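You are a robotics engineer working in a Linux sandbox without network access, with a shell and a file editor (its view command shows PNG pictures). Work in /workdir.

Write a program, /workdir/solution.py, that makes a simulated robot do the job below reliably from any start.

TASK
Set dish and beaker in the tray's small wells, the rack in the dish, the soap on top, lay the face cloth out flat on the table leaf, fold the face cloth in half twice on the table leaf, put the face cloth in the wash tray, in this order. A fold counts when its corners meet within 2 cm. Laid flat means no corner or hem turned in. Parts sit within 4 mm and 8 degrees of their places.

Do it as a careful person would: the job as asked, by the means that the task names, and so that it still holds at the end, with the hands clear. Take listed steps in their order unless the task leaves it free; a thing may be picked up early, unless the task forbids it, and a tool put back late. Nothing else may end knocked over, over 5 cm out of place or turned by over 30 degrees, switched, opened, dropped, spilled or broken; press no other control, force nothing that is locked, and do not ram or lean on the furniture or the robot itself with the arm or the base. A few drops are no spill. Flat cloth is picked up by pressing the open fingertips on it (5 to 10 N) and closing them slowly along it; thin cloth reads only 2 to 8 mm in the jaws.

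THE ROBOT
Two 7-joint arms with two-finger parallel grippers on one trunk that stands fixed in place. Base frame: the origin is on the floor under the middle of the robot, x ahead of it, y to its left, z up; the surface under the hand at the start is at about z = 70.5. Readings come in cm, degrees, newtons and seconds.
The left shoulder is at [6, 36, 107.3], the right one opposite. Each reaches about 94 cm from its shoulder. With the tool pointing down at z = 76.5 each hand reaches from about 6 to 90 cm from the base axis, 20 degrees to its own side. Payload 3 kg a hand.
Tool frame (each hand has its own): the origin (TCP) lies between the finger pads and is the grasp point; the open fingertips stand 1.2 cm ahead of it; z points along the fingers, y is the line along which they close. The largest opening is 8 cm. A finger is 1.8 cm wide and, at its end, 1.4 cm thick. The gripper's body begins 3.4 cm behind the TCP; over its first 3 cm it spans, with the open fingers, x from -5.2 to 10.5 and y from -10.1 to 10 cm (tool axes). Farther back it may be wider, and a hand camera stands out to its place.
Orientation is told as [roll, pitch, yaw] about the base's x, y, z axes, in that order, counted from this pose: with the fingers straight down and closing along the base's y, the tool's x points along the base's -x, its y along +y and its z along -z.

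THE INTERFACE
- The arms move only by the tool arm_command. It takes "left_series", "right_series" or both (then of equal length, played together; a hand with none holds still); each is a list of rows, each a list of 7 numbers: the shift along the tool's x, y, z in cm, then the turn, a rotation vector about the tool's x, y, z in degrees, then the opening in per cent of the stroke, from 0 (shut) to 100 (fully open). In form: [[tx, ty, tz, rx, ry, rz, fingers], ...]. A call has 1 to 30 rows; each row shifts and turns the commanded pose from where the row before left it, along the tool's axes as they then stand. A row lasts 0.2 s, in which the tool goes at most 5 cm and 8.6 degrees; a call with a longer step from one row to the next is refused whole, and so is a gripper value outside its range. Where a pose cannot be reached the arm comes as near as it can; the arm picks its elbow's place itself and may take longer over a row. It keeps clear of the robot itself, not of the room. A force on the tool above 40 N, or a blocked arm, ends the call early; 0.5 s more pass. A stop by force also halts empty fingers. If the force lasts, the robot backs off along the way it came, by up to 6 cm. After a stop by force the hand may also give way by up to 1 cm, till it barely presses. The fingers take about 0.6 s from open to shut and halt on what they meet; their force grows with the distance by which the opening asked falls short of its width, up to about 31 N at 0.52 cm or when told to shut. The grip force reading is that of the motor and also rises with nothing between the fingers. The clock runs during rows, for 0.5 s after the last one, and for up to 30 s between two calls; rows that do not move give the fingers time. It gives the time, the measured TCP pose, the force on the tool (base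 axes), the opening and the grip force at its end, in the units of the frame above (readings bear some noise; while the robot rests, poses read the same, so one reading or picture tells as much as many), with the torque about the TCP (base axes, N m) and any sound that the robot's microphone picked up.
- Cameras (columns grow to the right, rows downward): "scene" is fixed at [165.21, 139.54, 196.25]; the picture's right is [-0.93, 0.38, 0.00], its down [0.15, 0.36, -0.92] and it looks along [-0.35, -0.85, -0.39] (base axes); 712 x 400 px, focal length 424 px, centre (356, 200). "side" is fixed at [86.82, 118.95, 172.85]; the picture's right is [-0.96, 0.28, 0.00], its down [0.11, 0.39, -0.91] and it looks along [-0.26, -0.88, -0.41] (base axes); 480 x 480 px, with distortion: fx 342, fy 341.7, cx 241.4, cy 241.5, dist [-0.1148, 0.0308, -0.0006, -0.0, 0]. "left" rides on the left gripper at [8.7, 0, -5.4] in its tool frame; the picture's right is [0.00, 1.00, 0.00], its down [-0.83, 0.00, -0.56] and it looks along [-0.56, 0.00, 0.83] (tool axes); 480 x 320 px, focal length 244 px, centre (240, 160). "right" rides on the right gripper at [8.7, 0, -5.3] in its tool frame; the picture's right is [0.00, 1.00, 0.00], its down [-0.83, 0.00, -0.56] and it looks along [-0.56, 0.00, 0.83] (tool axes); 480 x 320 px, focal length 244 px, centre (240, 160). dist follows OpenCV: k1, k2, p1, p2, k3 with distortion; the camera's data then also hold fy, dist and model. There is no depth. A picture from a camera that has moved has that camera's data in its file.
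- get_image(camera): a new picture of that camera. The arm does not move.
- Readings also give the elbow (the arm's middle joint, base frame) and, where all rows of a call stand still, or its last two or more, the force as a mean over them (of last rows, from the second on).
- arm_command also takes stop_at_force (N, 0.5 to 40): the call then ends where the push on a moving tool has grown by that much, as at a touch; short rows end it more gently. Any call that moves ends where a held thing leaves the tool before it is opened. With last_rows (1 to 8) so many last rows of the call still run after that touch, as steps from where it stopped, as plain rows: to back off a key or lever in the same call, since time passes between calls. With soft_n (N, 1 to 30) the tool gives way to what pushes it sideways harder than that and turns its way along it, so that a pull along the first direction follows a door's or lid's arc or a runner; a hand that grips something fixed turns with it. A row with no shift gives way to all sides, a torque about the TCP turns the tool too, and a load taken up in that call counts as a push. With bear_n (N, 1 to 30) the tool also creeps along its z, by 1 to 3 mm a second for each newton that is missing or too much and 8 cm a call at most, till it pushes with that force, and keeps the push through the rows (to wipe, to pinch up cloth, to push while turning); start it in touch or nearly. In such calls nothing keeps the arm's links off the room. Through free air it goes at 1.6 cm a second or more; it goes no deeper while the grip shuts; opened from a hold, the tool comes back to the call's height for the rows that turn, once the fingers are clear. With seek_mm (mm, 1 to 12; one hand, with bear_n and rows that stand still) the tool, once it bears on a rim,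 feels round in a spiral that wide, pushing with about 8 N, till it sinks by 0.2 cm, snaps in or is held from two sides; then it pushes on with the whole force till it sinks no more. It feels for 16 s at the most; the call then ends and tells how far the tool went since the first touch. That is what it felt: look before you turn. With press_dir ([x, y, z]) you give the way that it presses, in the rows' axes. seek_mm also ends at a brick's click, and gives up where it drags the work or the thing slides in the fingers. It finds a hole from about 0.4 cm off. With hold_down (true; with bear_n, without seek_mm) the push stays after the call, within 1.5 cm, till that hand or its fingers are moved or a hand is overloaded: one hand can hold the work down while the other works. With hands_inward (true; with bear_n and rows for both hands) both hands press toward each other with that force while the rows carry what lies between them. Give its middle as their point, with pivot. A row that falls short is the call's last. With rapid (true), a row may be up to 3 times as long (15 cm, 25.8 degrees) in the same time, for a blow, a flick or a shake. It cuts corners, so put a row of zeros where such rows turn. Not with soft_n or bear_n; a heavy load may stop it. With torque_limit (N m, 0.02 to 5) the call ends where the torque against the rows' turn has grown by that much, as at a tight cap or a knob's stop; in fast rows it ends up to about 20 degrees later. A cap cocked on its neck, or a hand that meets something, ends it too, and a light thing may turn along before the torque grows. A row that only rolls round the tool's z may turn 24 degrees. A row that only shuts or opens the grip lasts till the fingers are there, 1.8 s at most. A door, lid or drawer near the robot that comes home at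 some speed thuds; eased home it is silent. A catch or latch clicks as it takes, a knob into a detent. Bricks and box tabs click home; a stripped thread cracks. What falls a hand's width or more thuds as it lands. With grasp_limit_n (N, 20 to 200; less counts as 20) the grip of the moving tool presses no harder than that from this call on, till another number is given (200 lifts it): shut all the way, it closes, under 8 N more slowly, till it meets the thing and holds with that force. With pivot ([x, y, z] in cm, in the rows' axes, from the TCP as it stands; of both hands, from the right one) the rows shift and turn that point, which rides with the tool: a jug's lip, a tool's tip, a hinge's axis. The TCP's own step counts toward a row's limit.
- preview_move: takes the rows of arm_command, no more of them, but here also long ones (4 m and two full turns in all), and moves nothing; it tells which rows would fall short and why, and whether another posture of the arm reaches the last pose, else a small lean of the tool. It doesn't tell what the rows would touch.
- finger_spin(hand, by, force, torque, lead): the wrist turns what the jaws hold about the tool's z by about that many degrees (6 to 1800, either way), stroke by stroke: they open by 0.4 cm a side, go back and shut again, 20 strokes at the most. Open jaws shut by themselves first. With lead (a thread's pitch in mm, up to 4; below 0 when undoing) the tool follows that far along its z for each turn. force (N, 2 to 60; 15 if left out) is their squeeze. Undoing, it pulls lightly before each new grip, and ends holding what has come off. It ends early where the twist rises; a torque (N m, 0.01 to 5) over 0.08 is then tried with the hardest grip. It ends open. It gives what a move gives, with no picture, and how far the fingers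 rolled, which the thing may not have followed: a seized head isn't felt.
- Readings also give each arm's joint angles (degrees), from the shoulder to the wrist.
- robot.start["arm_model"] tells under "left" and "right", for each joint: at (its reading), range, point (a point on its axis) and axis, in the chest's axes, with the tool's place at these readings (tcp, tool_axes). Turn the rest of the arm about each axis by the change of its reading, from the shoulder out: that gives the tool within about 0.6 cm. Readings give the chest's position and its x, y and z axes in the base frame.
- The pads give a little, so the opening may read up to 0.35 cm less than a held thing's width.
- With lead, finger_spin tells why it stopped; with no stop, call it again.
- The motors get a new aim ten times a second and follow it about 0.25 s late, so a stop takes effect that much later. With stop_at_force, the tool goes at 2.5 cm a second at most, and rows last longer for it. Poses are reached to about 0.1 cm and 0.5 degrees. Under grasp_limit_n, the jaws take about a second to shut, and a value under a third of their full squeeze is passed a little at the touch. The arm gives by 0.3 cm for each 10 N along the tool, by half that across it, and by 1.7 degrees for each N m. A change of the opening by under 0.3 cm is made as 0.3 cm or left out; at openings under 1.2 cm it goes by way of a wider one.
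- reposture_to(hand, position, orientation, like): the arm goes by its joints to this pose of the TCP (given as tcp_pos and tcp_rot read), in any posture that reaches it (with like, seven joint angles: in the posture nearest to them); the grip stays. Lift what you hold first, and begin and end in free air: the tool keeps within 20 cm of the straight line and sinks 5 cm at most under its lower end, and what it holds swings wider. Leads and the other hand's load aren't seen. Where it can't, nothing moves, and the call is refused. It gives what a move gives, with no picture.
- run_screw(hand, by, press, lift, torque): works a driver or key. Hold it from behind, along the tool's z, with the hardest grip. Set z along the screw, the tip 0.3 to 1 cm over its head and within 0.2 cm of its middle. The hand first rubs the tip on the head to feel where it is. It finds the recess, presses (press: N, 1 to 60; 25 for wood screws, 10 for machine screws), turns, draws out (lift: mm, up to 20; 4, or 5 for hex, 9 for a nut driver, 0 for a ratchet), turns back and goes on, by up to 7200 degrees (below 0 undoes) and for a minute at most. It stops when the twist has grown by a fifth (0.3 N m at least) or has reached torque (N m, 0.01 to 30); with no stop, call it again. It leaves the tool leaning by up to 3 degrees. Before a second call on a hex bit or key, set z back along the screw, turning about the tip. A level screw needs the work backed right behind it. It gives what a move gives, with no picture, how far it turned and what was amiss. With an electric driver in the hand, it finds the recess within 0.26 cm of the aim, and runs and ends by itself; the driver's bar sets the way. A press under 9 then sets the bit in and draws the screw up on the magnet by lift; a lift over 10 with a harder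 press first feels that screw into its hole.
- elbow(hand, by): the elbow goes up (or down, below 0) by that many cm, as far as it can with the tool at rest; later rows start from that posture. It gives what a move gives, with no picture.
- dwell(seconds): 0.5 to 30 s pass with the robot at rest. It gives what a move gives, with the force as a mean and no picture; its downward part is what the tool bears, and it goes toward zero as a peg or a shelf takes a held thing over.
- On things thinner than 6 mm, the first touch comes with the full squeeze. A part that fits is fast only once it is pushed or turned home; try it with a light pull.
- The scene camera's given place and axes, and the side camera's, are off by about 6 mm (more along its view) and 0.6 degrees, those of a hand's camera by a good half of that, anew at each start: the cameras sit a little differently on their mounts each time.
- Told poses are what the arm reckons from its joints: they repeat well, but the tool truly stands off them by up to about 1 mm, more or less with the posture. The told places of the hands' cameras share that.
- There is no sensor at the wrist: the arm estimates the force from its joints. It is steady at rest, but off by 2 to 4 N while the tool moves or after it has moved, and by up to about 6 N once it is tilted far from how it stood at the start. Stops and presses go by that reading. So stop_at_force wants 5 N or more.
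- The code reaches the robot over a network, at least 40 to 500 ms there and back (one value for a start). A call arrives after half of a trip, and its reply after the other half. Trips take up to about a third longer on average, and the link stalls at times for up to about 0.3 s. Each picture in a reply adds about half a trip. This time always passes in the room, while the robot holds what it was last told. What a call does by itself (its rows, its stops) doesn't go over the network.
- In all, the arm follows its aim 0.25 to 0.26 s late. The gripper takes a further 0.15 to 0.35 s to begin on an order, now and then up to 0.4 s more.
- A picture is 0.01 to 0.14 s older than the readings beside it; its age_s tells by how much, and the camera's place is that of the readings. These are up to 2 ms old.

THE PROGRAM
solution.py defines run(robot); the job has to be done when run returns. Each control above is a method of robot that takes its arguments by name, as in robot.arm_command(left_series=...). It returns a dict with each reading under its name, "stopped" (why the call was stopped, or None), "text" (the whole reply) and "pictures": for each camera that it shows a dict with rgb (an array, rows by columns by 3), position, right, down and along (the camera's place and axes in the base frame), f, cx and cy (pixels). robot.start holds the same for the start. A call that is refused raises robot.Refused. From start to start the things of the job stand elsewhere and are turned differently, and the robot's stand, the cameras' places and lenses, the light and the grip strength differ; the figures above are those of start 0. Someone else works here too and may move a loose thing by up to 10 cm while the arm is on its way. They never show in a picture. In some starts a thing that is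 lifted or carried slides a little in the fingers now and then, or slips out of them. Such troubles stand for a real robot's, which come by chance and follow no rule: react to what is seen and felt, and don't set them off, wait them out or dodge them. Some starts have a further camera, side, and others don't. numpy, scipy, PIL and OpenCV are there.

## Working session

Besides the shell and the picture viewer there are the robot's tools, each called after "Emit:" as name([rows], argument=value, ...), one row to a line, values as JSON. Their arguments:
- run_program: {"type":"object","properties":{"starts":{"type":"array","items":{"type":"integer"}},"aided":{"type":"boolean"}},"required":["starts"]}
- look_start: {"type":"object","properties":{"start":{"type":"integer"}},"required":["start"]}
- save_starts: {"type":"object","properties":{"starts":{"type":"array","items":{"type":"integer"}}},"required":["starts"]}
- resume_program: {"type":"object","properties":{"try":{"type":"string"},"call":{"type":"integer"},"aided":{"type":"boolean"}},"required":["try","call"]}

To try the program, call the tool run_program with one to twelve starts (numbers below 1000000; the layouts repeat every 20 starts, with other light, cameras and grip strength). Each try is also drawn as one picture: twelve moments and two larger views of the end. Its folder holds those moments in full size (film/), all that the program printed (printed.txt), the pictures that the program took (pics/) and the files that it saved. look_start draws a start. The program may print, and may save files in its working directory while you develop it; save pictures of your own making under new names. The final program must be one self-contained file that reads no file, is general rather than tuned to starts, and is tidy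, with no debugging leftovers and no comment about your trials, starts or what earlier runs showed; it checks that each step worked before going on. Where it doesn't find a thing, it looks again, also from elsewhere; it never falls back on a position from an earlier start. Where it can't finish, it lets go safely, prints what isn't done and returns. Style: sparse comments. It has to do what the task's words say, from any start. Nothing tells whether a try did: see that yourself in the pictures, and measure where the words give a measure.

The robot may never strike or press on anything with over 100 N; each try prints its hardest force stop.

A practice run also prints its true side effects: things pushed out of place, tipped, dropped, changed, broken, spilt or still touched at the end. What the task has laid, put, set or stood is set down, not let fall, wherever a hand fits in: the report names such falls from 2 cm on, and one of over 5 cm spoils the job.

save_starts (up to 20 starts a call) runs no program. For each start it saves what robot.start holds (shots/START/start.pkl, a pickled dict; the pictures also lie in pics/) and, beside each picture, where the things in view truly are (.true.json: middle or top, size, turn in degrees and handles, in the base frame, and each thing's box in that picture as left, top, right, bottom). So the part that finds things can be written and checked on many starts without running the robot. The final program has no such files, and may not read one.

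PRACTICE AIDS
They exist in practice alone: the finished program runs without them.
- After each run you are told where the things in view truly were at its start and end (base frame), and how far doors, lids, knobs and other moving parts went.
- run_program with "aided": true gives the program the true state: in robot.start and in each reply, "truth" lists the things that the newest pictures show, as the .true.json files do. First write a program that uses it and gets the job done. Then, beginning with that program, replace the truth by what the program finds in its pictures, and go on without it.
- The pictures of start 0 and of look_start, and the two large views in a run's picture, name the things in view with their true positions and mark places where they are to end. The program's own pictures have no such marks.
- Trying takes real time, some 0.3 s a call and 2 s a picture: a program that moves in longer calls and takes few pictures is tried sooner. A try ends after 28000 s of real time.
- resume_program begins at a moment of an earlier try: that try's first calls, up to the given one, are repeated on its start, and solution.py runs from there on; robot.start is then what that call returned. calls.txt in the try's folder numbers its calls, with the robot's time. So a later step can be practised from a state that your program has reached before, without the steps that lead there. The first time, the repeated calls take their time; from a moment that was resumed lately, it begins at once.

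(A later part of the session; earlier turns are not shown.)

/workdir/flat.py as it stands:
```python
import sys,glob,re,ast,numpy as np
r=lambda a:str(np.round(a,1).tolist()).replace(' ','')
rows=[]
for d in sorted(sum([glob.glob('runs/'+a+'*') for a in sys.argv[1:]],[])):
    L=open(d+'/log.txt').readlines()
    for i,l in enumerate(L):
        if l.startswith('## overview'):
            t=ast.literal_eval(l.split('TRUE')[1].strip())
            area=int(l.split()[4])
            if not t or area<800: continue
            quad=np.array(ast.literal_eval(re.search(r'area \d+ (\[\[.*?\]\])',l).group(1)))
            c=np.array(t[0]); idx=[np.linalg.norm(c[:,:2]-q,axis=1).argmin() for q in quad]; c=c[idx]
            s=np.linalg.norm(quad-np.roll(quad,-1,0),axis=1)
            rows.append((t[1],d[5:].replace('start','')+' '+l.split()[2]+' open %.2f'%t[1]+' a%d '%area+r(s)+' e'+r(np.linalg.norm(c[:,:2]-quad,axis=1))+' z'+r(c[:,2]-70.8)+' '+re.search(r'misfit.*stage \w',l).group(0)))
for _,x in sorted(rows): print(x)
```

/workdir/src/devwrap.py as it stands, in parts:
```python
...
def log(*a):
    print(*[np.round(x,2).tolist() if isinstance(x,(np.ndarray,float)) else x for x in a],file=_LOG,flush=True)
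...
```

```bash
cd /workdir; cp solution.py src/sol_047.txt; python3 sumr.py 047; python3 f2.py 047; python3 f1r.py 047 | sed 's/ k .*G/ G/'; python3 flat.py 047
```

```text
047_start61 /39 P /50 L 0/96 F1 1/51[0.9] MISS F2 1/50[0.8] F2 2/27[1.6] ST 3/25[1.5]
047_start62 /34 P /49 L /98 L /98 L 0/96 F1 1/52[0.9] MISS F2 1/50[0.5] F2 2/27[1.7] ST 3/26[1.6]
047_start66 /34 P /50 L /96 L /98 L 0/96 F1 1/52[1.1] F2 2/26[1.2] ST 3/26[1.2]
047_start67 /34 P /50 L 0/97 F1 1/51[1.1] F2 2/27[1.1] ST 3/25[1.1]
047_start69 /36 DROP L 0/98 F1 1/51[1.6] F2 2/26[1.1] ST 3/25[0.9]
047_start70 /32 P /49 L /90 L 0/97 F1 1/51[1.1] F2 2/27[1.3] ST 3/26[1.1]
047_start71 /34 P /49 L 0/97 F1 1/51[0.9] F2 2/27[1.2] ST 3/25[1.1]
047_start72 /36 P /47 L 0/97 F1 1/51[0.9] F2 2/26[1.4] ST 3/26[1.3]
047_start74 /35 L /38 P /38 MISS MISS L /38 P /38 L /93 L /98 L 0/97 F1 1/51[1.2] F2 2/26[0.9] ST 3/26[1.1]
047_start75 /39 P /53 MISS L 0/99 F1 1/52[0.7] F2 2/28[1.8] ST 3/27[2.0]
047_start76 /37 P /48 L /95 L /98 L 0/97 F1 1/52[1.2] MISS F2 1/50[1.2] F2 /24 BR 2/27[1.9] ST 3/26[1.6]
047_start80 /26 P /45 P /34 L /49 P /70 L /96 L 0/98 F1 1/52[1.0] F2 2/27[1.2] ST 3/25[1.1]
61 n46 L[-0.7,-0.6] R[-0.2,-0.6] z1.2 fin0.1 g0.77/- lag[29.0,29.6] in[-2.2,28.7] out[-1.6,29.3,-0.2] r0.0 a432 1
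61 n51 L[-0.6,-0.6] R[-0.2,-0.7] z1.2 fin0.7 g0.84/0.77 lag[6.3,7.0] in[-0.2,-0.9] out[0.0,0.7,2.3] r2.2 a229 2
62 n53 L[-0.7,-0.5] R[0.3,-0.3] z1.2 fin0.6 g0.41/- lag[29.5,30.0] in[-0.4,29.1] out[0.0,29.4,0.0] r0.0 a431 1
62 n58 L[-0.4,-0.3] R[0.4,-0.3] z1.0 fin0.7 g0.79/0.74 lag[6.4,7.4] in[-0.1,-0.8] out[0.1,0.9,2.4] r2.5 a232 2
66 n54 L[-0.7,-0.8] R[0.4,-0.5] z1.2 fin0.3 g0.86/0.83 lag[6.2,7.4] in[0.0,-0.6] out[0.1,0.6,2.6] r0.2 a229 2
67 n47 L[-0.8,-0.8] R[0.2,-0.5] z1.2 fin0.6 g0.90/0.78 lag[5.2,6.4] in[-0.1,-0.8] out[0.4,0.2,2.4] r0.0 a226 2
69 n50 L[-0.8,-1.4] R[0.3,-0.9] z1.2 fin1.0 g0.84/0.68 lag[5.6,7.1] in[0.3,-0.8] out[1.0,-0.1,2.2] r0.0 a227 2
70 n63 L[-0.1,-1.0] R[0.8,-0.7] z1.3 fin0.6 g0.92/0.89 lag[4.2,6.6] in[0.7,-1.1] out[0.4,0.1,2.2] r0.4 a231 2
71 n53 L[-0.5,-0.7] R[0.0,-0.5] z1.4 fin0.6 g0.81/0.74 lag[5.7,6.8] in[-0.2,-0.8] out[0.1,0.4,2.4] r0.0 a231 2
72 n51 L[-0.6,-0.7] R[0.1,-0.6] z1.1 fin0.6 g0.79/0.65 lag[6.6,8.5] in[-0.2,-1.1] out[0.1,0.3,2.1] r2.4 a231 2
74 n71 L[-0.8,-0.9] R[0.3,-0.7] z1.0 fin0.7 g0.83/0.75 lag[5.9,7.1] in[0.3,-0.8] out[0.6,0.1,1.7] r0.4 a229 2
75 n50 L[-0.6,-0.4] R[0.2,-0.5] z1.1 fin0.5 g0.82/0.71 lag[6.8,7.1] in[-0.5,-1.7] out[0.0,-0.2,2.2] r1.6 a238 2
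76 n53 L[-0.8,-0.9] R[0.5,-0.7] z1.4 fin0.8 g0.61/- lag[29.0,29.9] in[-0.3,28.7] out[0.7,29.4,0.0] r0.0 a433 1
76 n58 L[-1.0,-0.7] R[0.5,-0.7] z1.2 fin1.2 g0.85/0.76 lag[7.4,8.6] in[-0.4,5.9] out[0.5,8.1,2.9] r20.2 a211 N
80 n61 L[-0.3,-1.0] R[0.7,-0.6] z1.2 fin0.5 g0.90/0.86 lag[4.3,6.4] in[0.6,-1.0] out[0.5,0.0,2.0] r0.1 a230 2
047_70 sw 1 c 0 a-0 [29.9,29.4,28.8,29.7] gc [-3.0,-1.6,-3.1,1.6] en [4.7,-2.7,4.4,1.5] res [-0.1,-1.0,0.8,-0.7] G [0.42, 0.45]
047_80 sw 1 c 0 a1 [29.9,29.6,28.9,29.4] gc [-3.0,-1.8,-3.2,1.9] en [4.4,-2.8,4.3,1.7] res [-0.3,-1.0,0.7,-0.6] G [0.65, 0.68]
047_61 sw 1 c 1 a2 [29.7,28.5,28.9,29.2] gc [-3.0,-1.7,-2.9,2.3] en [4.4,-2.7,3.9,2.0] res [-0.7,-0.6,-0.2,-0.6] G [0.42, 0.42]
047_62 sw 1 c 1 a1 [30.0,29.6,28.9,29.2] gc [-3.1,-1.7,-3.1,1.8] en [4.3,-2.8,4.7,1.7] res [-0.7,-0.5,0.3,-0.3] G [0.48, 0.65]
047_66 sw 1 c 1 a1 [29.9,29.3,28.9,29.3] gc [-3.2,-1.6,-3.1,1.6] en [4.3,-2.7,4.4,1.4] res [-0.7,-0.8,0.4,-0.5] G [0.43, 0.43]
047_67 sw 1 c 1 a-1 [29.8,29.2,28.8,29.4] gc [-3.2,-1.8,-3.1,2.1] en [4.6,-3.0,4.5,1.9] res [-0.8,-0.8,0.2,-0.5] G [0.66, 0.63]
047_69 sw 1 c 1 a-2 [29.8,29.0,28.4,29.8] gc [-3.2,-1.8,-3.1,2.0] en [4.6,-3.4,4.0,1.7] res [-0.7,-1.4,0.3,-0.9] G [0.49, 0.46]
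047_71 sw 1 c 1 a-0 [29.8,29.1,28.9,29.4] gc [-3.3,-1.8,-3.0,2.0] en [4.2,-2.8,4.2,1.9] res [-0.5,-0.7,0.0,-0.5] G [0.47, 0.62]
047_72 sw 1 c 1 a1 [29.8,29.2,29.1,29.6] gc [-3.1,-1.7,-2.9,1.8] en [4.4,-2.5,4.4,1.6] res [-0.6,-0.7,0.1,-0.6] G [0.47, 0.43]
047_74 sw 1 c 1 a-1 [29.7,29.0,29.0,29.5] gc [-3.2,-1.5,-3.2,1.8] en [4.4,-2.6,3.9,1.3] res [-0.8,-0.9,0.3,-0.7] G [0.62, 0.7]
047_75 sw 1 c 1 a2 [29.7,29.6,29.0,29.0] gc [-3.1,-2.0,-3.0,1.6] en [4.0,-2.6,4.7,1.5] res [-0.6,-0.4,0.2,-0.5] G [0.48, 0.41]
047_76 sw 1 c 1 a-0 [29.9,29.4,28.9,29.4] gc [-3.2,-1.9,-3.1,1.5] en [4.3,-3.0,4.5,1.3] res [-0.8,-0.9,0.5,-0.7] G [0.45, 0.42]
047_70 n48 open 0.90 a803 [24.7,28.6,30.3,29.3] e[0.4,0.6,0.5,0.4] z[0.0,0.0,0.0,0.0] misfit 1.3 ruck 0.0 stage N
047_74 n52 open 0.93 a815 [29.9,24.8,30.0,29.6] e[0.2,0.8,2.8,0.3] z[0.1,1.4,0.0,0.3] misfit 0.9 ruck 0.0 stage N
047_76 n36 open 0.95 a833 [30.0,27.5,28.0,29.6] e[0.5,0.0,0.9,0.4] z[0.0,0.2,0.0,0.0] misfit 0.8 ruck 1.3 stage N
047_61 n37 open 0.96 a843 [29.8,28.4,28.0,29.3] e[0.6,0.1,0.8,0.5] z[0.0,0.4,0.9,0.2] misfit 0.8 ruck 0.0 stage 0
047_62 n44 open 0.96 a855 [30.0,29.0,28.6,28.7] e[0.2,0.1,0.7,0.7] z[0.0,0.0,0.2,0.2] misfit 0.7 ruck 0.0 stage 0
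047_66 n35 open 0.96 a841 [29.9,27.9,28.2,29.3] e[0.4,0.2,1.3,0.4] z[0.0,0.2,1.4,0.0] misfit 1.2 ruck 4.6 stage N
047_66 n43 open 0.96 a853 [29.9,28.8,28.6,28.9] e[0.2,0.2,0.7,0.6] z[0.0,0.1,0.4,0.2] misfit 0.7 ruck 0.0 stage 0
047_80 n46 open 0.96 a853 [28.2,28.8,30.0,29.1] e[0.8,0.9,0.4,0.5] z[0.1,0.2,0.0,0.0] misfit 0.7 ruck 0.0 stage N
047_67 n36 open 0.97 a847 [29.8,28.4,28.5,29.1] e[0.3,0.1,0.7,0.6] z[0.0,0.2,1.1,0.0] misfit 1.0 ruck 0.0 stage 0
047_70 n52 open 0.97 a859 [29.9,28.9,28.6,29.1] e[0.1,0.1,0.7,0.7] z[0.0,0.0,0.0,0.3] misfit 0.7 ruck 0.0 stage 0
047_71 n42 open 0.97 a861 [30.1,28.6,28.8,29.3] e[0.4,0.1,0.6,0.5] z[0.0,0.2,1.2,0.0] misfit 0.8 ruck 0.0 stage 0
047_72 n40 open 0.97 a866 [29.9,28.7,29.0,29.5] e[0.4,0.1,0.4,0.5] z[0.0,0.2,0.8,0.1] misfit 0.6 ruck 0.0 stage 0
047_74 n60 open 0.97 a862 [29.9,28.9,28.7,29.4] e[0.3,0.4,0.6,0.4] z[0.1,1.1,0.4,0.3] misfit 0.7 ruck 0.0 stage 0
047_76 n44 open 0.97 a859 [29.9,28.6,28.8,29.2] e[0.2,0.1,0.7,0.4] z[0.0,0.0,0.2,0.0] misfit 0.7 ruck 0.0 stage 0
047_62 n36 open 0.98 a856 [29.9,28.4,28.8,29.5] e[0.5,0.1,0.6,0.4] z[0.0,0.2,1.4,0.0] misfit 0.9 ruck 0.0 stage N
047_62 n40 open 0.98 a861 [28.5,28.9,30.2,29.2] e[0.5,0.7,0.1,0.1] z[0.1,0.0,0.0,0.0] misfit 0.6 ruck 0.0 stage N
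047_66 n39 open 0.98 a856 [28.6,29.1,30.1,28.7] e[0.7,0.6,0.1,0.1] z[0.3,0.1,0.0,0.0] misfit 0.7 ruck 0.0 stage N
047_69 n39 open 0.98 a861 [30.0,28.4,28.8,29.5] e[0.4,0.0,0.7,0.9] z[0.0,0.2,0.9,0.0] misfit 0.8 ruck 0.0 stage 0
047_74 n56 open 0.98 a859 [28.5,29.2,30.0,29.0] e[0.7,0.4,0.4,0.3] z[0.6,1.1,0.0,0.2] misfit 0.6 ruck 0.0 stage N
047_76 n40 open 0.98 a869 [28.6,29.3,30.2,29.2] e[0.5,0.6,0.4,0.3] z[0.4,0.0,0.0,0.0] misfit 0.6 ruck 0.0 stage N
047_80 n50 open 0.98 a859 [29.9,29.2,28.6,28.8] e[0.1,0.0,0.4,0.7] z[0.1,0.1,0.1,0.5] misfit 0.8 ruck 0.0 stage 0
047_75 n39 open 0.99 a861 [29.9,29.3,28.7,28.8] e[0.3,0.3,0.3,0.7] z[0.0,0.4,0.1,0.3] misfit 0.7 ruck 0.0 stage 0
```

View /workdir/runs/047_start75/film.png

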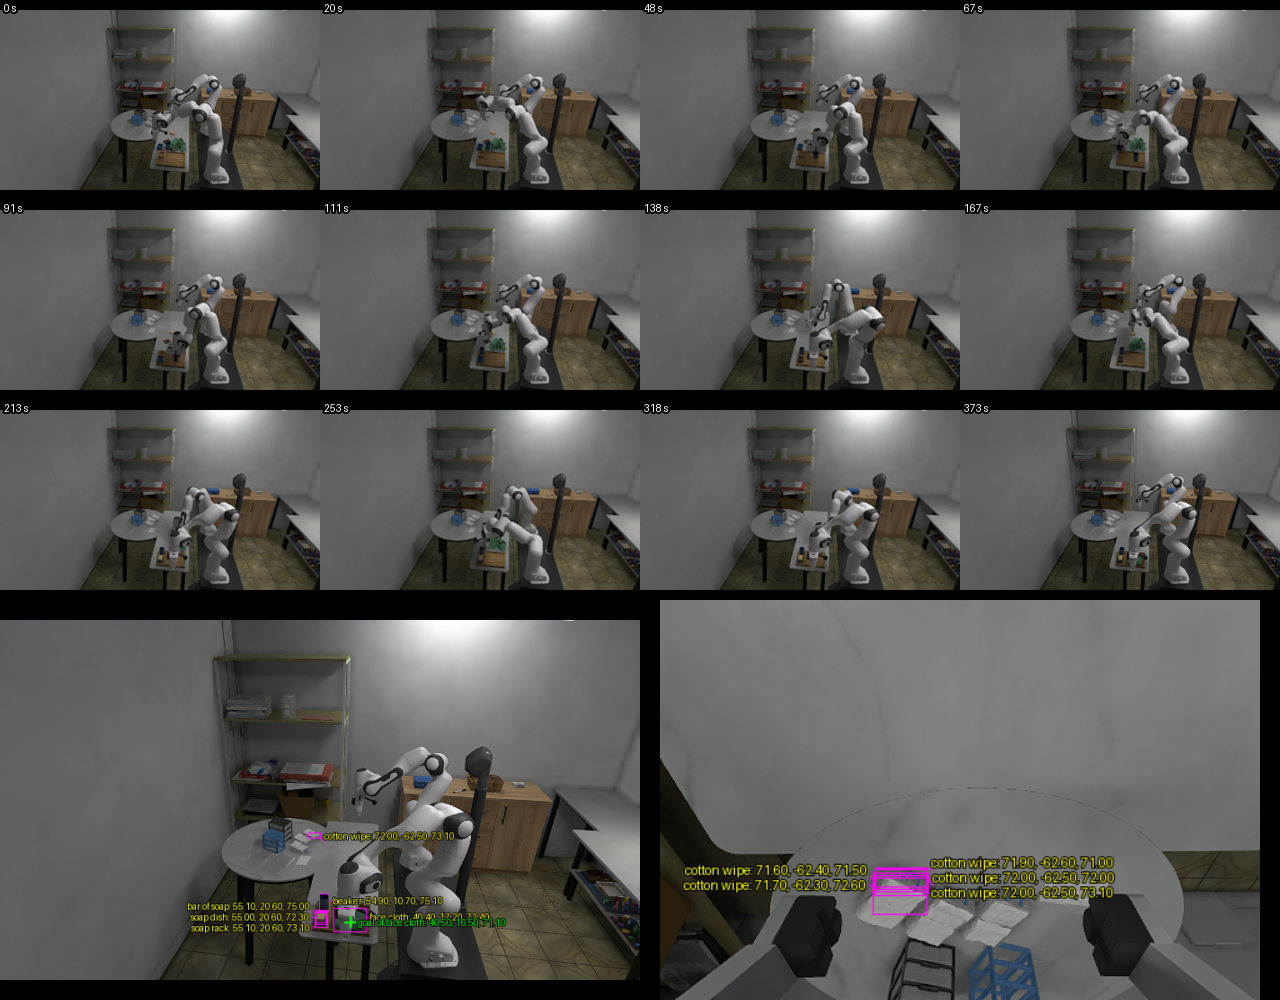

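```bash
cd /workdir && grep -B4 -A2 'carry False' runs/047_start69/log.txt | cut -c1-330; cat > ov2.py <<'EOF'
import sys,glob,re,ast,numpy as np
r=lambda a:str(np.round(a,1).tolist()).replace(' ','')
rows=[]
Q=lambda l:np.array(ast.literal_eval(re.search(r'area \d+ (\[\[.*?\]\])',l).group(1)))
T=lambda l:np.array(ast.literal_eval(l.split('TRUE')[1].strip())[0])[:,:2]
for d in sorted(sum([glob.glob('runs/'+a+'*') for a in sys.argv[1:]],[])):
    O=[l for l in open(d+'/log.txt') if l.startswith('## overview')]; h=None
    for k,l in enumerate(O):
        if 'stage 0' in l: c0=T(l); m=c0.mean(0); idx=sorted(range(4),key=lambda k:(np.degrees(np.arctan2(*(c0[k]-m)[1::-1]))-90)%360); h=None
        if 'stage 1' in l: h=l
        elif h and 200<int(l.split()[4])<250 and 'stage 3' not in l:
            c=T(l)[idx]; D=np.linalg.norm(c[:,None]-c,axis=2).max(); s=np.linalg.norm(Q(l)-np.roll(Q(l),-1,0),axis=1)
            nx=O[k+1] if k+1<len(O) and 'stage 3' in O[k+1] else None
            D2=np.linalg.norm(T(nx)[:,None]-T(nx),axis=2).max() if nx else 0
            rows.append((D,'%s D%.1f>%.1f in%s out%s R%s dq1%s dq2%s bot%s s%s a%s %s'%(d[5:].replace('start',''),D,D2,r(c[3]-c[1]),r(c[0]-c[1]),r(c[2]-c[1]),r(Q(l)[1]-Q(h)[1]),r(Q(l)[2]-Q(h)[2]),r(c[1]-T(h)[idx][1]),r(s),l.split()[4],re.search(r'misfit.*stage \w',l).group(0).replace('misfit ','m').replace('ruck ','r').replace('stage ',''))))
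            if 'stage 2' in l: h=None
for _,x in sorted(rows): print(x)
EOF
python3 ov2.py 045 046 047
```

```text
  t259 carry-move 23  ('l', [73.9, 0.08, 72.78], [2.4, 1.3, -134.7], [-0.6, -0.2, 0.5], 0.0) ('r', [74.0, -27.25, 72.95], [0.1, 0.5, 135.1], [0.4, 0.2, -0.3], 0.46) stopped in row 23 (left hand): the held thing left the tool; the commanded pose is now the
  t260 carry-move 2  ('r', [73.99, -27.21, 72.93], [0.1, 0.5, 135.1], [0.4, -0.1, -0.4], 0.46) 
  t262 let_go-grip 1  ('l', [73.91, 0.08, 72.77], [2.4, 1.3, -134.8], [-0.7, -0.1, 0.5], 3.0) ('r', [73.99, -27.21, 72.93], [0.1, 0.5, 135.1], [0.5, 0.0, -0.6], 2.96) 
  t263 shift-move 5  ('l', [73.92, 0.11, 79.78], [2.4, 1.3, -134.7], [0.2, 0.2, 0.2], 3.0) ('r', [73.99, -27.23, 79.91], [0.1, 0.5, 135.1], [0.5, -0.1, -1.3], 2.96) 
## carry False [[73.9, 0.1, 79.8], [74.0, -27.2, 79.9]]
## lay True t263
  t268 travel-move 22  ('l', [64.64, 0.58, 101.12], [-25.9, 26.9, -0.1], [0.5, 0.6, 1.0], 7.94) ('r', [68.4, -27.73, 100.5], [25.9, 34.1, -0.2], [-2.3, 0.9, -1.1], 8.02) 
047_74 D0.9>1.1 in[0.3,-0.8] out[0.6,0.1] R[0.3,-0.6] dq1[0.0,-0.1] dq2[0.2,0.5] bot[-0.2,0.3] s[15.8,14.5,14.6,15.2] a229 m0.5 r0.4 2
047_67 D1.1>1.1 in[-0.1,-0.8] out[0.4,0.2] R[0.0,-0.6] dq1[-0.2,0.0] dq2[0.2,0.5] bot[0.0,0.5] s[15.6,14.6,14.6,14.9] a226 m0.5 r0.0 2
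047_69 D1.1>0.9 in[0.3,-0.8] out[1.0,-0.1] R[0.2,-0.9] dq1[0.0,-0.1] dq2[0.5,0.2] bot[0.0,0.2] s[15.5,14.6,14.7,15.0] a227 m0.4 r0.0 2
047_80 D1.2>1.1 in[0.6,-1.0] out[0.5,0.0] R[0.6,-0.6] dq1[0.2,-0.3] dq2[0.2,0.5] bot[0.0,0.3] s[15.9,14.6,14.8,15.0] a230 m0.6 r0.1 2
047_66 D1.2>1.2 in[0.0,-0.6] out[0.1,0.6] R[0.3,-0.5] dq1[-0.4,0.1] dq2[0.0,0.4] bot[0.0,0.5] s[15.7,14.7,14.7,15.1] a229 m0.5 r0.2 2
047_71 D1.2>1.1 in[-0.2,-0.8] out[0.1,0.4] R[-0.1,-0.5] dq1[-0.2,-0.5] dq2[0.0,0.4] bot[0.0,0.2] s[16.0,14.7,14.5,15.1] a231 m0.6 r0.0 2
046_64 D1.3>0.0 in[0.8,-1.0] out[1.0,0.2] R[0.3,-0.5] dq1[0.3,-0.4] dq2[0.7,0.7] bot[0.0,0.4] s[15.8,14.9,14.6,14.9] a230 m0.6 r0.7 2
046_58 D1.3>0.0 in[0.4,-1.1] out[0.4,0.2] R[-0.1,-0.4] dq1[0.1,-0.3] dq2[0.5,0.6] bot[-0.1,0.5] s[15.9,14.8,14.7,15.1] a233 m0.5 r0.0 2
047_70 D1.3>1.1 in[0.7,-1.1] out[0.4,0.1] R[0.7,-0.7] dq1[0.1,0.0] dq2[0.1,0.3] bot[0.0,0.4] s[16.0,14.7,14.8,15.0] a231 m0.7 r0.4 2
045_49 D1.3>1.3 in[0.3,-0.8] out[0.4,0.5] R[-0.2,-0.4] dq1[0.1,-0.3] dq2[0.5,0.4] bot[0.0,0.4] s[15.7,14.8,14.6,15.1] a230 m0.5 r1.3 2
045_41 D1.4>1.2 in[0.4,-1.3] out[0.7,-0.2] R[0.3,-0.9] dq1[0.3,-0.4] dq2[0.5,0.3] bot[-0.2,0.1] s[15.9,14.7,14.7,15.0] a229 m0.5 r0.1 2
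045_52 D1.4>1.4 in[0.2,-0.9] out[0.6,0.4] R[-0.1,-0.5] dq1[0.1,-0.4] dq2[0.3,0.3] bot[-0.1,0.2] s[15.7,14.6,14.7,15.1] a229 m0.5 r0.8 2
046_55 D1.4>0.0 in[0.7,-1.2] out[1.1,0.0] R[0.1,-0.3] dq1[0.2,-0.7] dq2[0.8,0.6] bot[0.0,0.3] s[15.9,14.9,14.5,15.0] a230 m0.6 r0.2 2
046_65 D1.4>0.0 in[0.1,-0.9] out[0.2,0.5] R[0.2,0.0] dq1[-0.1,-0.7] dq2[0.2,0.6] bot[0.0,0.5] s[15.5,14.7,14.2,15.2] a227 m0.6 r0.6 2
045_46 D1.4>1.3 in[0.0,-0.9] out[0.2,0.5] R[-0.3,-0.3] dq1[0.2,-0.4] dq2[0.0,0.5] bot[0.0,0.4] s[15.8,14.6,14.7,15.2] a229 m0.5 r0.8 2
045_42 D1.4>1.4 in[0.0,-0.9] out[0.3,0.5] R[-0.2,-0.3] dq1[0.1,-0.4] dq2[0.2,0.6] bot[0.0,0.4] s[15.7,14.5,14.7,15.1] a229 m0.6 r0.6 2
047_72 D1.4>1.3 in[-0.2,-1.1] out[0.1,0.3] R[-0.1,-0.5] dq1[-0.1,-0.7] dq2[0.1,0.1] bot[0.0,0.2] s[16.1,14.8,14.5,15.2] a231 m0.5 r2.4 2
045_47 D1.5>1.4 in[0.2,-1.1] out[0.4,0.4] R[-0.3,-0.2] dq1[0.1,-0.6] dq2[0.2,0.5] bot[-0.1,0.4] s[15.7,14.6,14.6,15.1] a228 m0.5 r0.2 2
046_57 D1.5>0.0 in[0.6,-1.1] out[0.8,0.4] R[0.0,-0.3] dq1[0.2,-0.8] dq2[0.4,0.5] bot[-0.1,0.3] s[15.8,14.9,14.6,15.0] a230 m0.6 r2.0 2
046_54 D1.6>0.0 in[1.2,-1.0] out[0.8,0.2] R[1.1,-0.6] dq1[0.4,-0.2] dq2[0.7,0.3] bot[0.0,0.1] s[16.0,15.2,14.5,14.8] a232 m0.8 r0.2 2
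046_73 D1.6>0.0 in[1.1,-0.7] out[0.1,0.5] R[0.7,-0.3] dq1[0.1,-0.2] dq2[0.2,0.4] bot[0.0,0.3] s[15.8,14.8,14.6,15.2] a231 m0.9 r0.2 2
047_61 D1.6>1.5 in[-0.2,-0.9] out[0.0,0.7] R[-0.3,-0.7] dq1[0.1,-0.4] dq2[0.2,0.0] bot[0.0,0.0] s[15.7,14.7,14.8,14.9] a229 m0.5 r2.2 2
047_62 D1.7>1.6 in[-0.1,-0.8] out[0.1,0.9] R[0.3,-0.3] dq1[-0.3,-1.0] dq2[0.1,-0.1] bot[0.0,-0.1] s[16.1,14.8,14.6,15.0] a232 m0.5 r2.5 2
047_75 D1.8>2.0 in[-0.5,-1.7] out[0.0,-0.2] R[0.2,-0.4] dq1[-0.6,-1.2] dq2[0.2,-0.5] bot[-0.1,0.3] s[16.2,15.1,14.9,15.1] a238 m0.9 r1.6 2
045_50 D1.8>1.7 in[0.9,-1.6] out[0.7,-0.5] R[0.3,-0.2] dq1[0.4,-1.3] dq2[0.7,-0.3] bot[0.0,0.3] s[15.7,14.7,14.6,15.0] a229 m0.5 r0.0 2
047_76 D1.9>1.6 in[-0.4,-1.9] out[0.1,-1.2] R[0.3,-0.7] dq1[-0.6,-1.5] dq2[0.0,-2.1] bot[0.0,0.0] s[15.6,14.9,15.6,15.2] a238 m0.7 r0.0 2
045_45 D2.0>1.7 in[1.4,-1.3] out[1.3,-0.2] R[1.5,-1.3] dq1[-0.3,0.1] dq2[0.7,0.2] bot[0.0,0.1] s[15.7,15.3,14.7,14.5] a230 m0.9 r0.4 2
046_63 D2.0>0.0 in[1.8,-0.6] out[0.6,1.0] R[1.1,-0.2] dq1[0.3,-0.1] dq2[0.5,0.5] bot[-0.1,0.3] s[15.5,15.2,14.8,15.0] a232 m0.8 r1.3 2
045_43 D2.1>2.3 in[0.8,-1.9] out[0.2,0.0] R[0.7,-0.7] dq1[-0.3,-0.9] dq2[-0.2,-0.1] bot[0.0,0.3] s[16.5,14.8,14.3,14.9] a231 m0.8 r2.0 2
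045_48 D3.2>0.0 in[2.0,-2.5] out[1.1,-0.6] R[0.7,-1.0] dq1[-0.1,-1.3] dq2[0.9,-0.5] bot[0.0,0.1] s[16.6,15.6,14.7,15.0] a240 m1.4 r4.2 N
045_48 D3.2>0.0 in[2.0,-2.5] out[1.1,-0.6] R[0.7,-1.0] dq1[0.1,-1.3] dq2[0.8,-0.6] bot[0.0,0.1] s[16.8,15.3,14.9,14.7] a239 m1.4 r4.0 N
045_48 D3.2>0.0 in[2.0,-2.5] out[1.1,-0.6] R[0.7,-1.0] dq1[0.1,-1.3] dq2[0.8,-0.6] bot[0.0,0.1] s[16.8,15.3,14.9,14.7] a239 m1.5 r3.7 N
045_48 D3.2>0.0 in[2.0,-2.5] out[1.1,-0.6] R[0.7,-1.0] dq1[0.1,-1.3] dq2[0.8,-0.6] bot[0.0,0.1] s[16.8,15.3,14.9,14.8] a239 m1.4 r4.0 N
047_76 D8.8>0.0 in[-0.4,5.9] out[0.5,8.1] R[0.4,-0.7] dq1[-0.5,0.0] dq2[0.0,0.0] bot[0.0,0.0] s[14.2,14.8,13.5,15.3] a211 m0.7 r20.2 N
```

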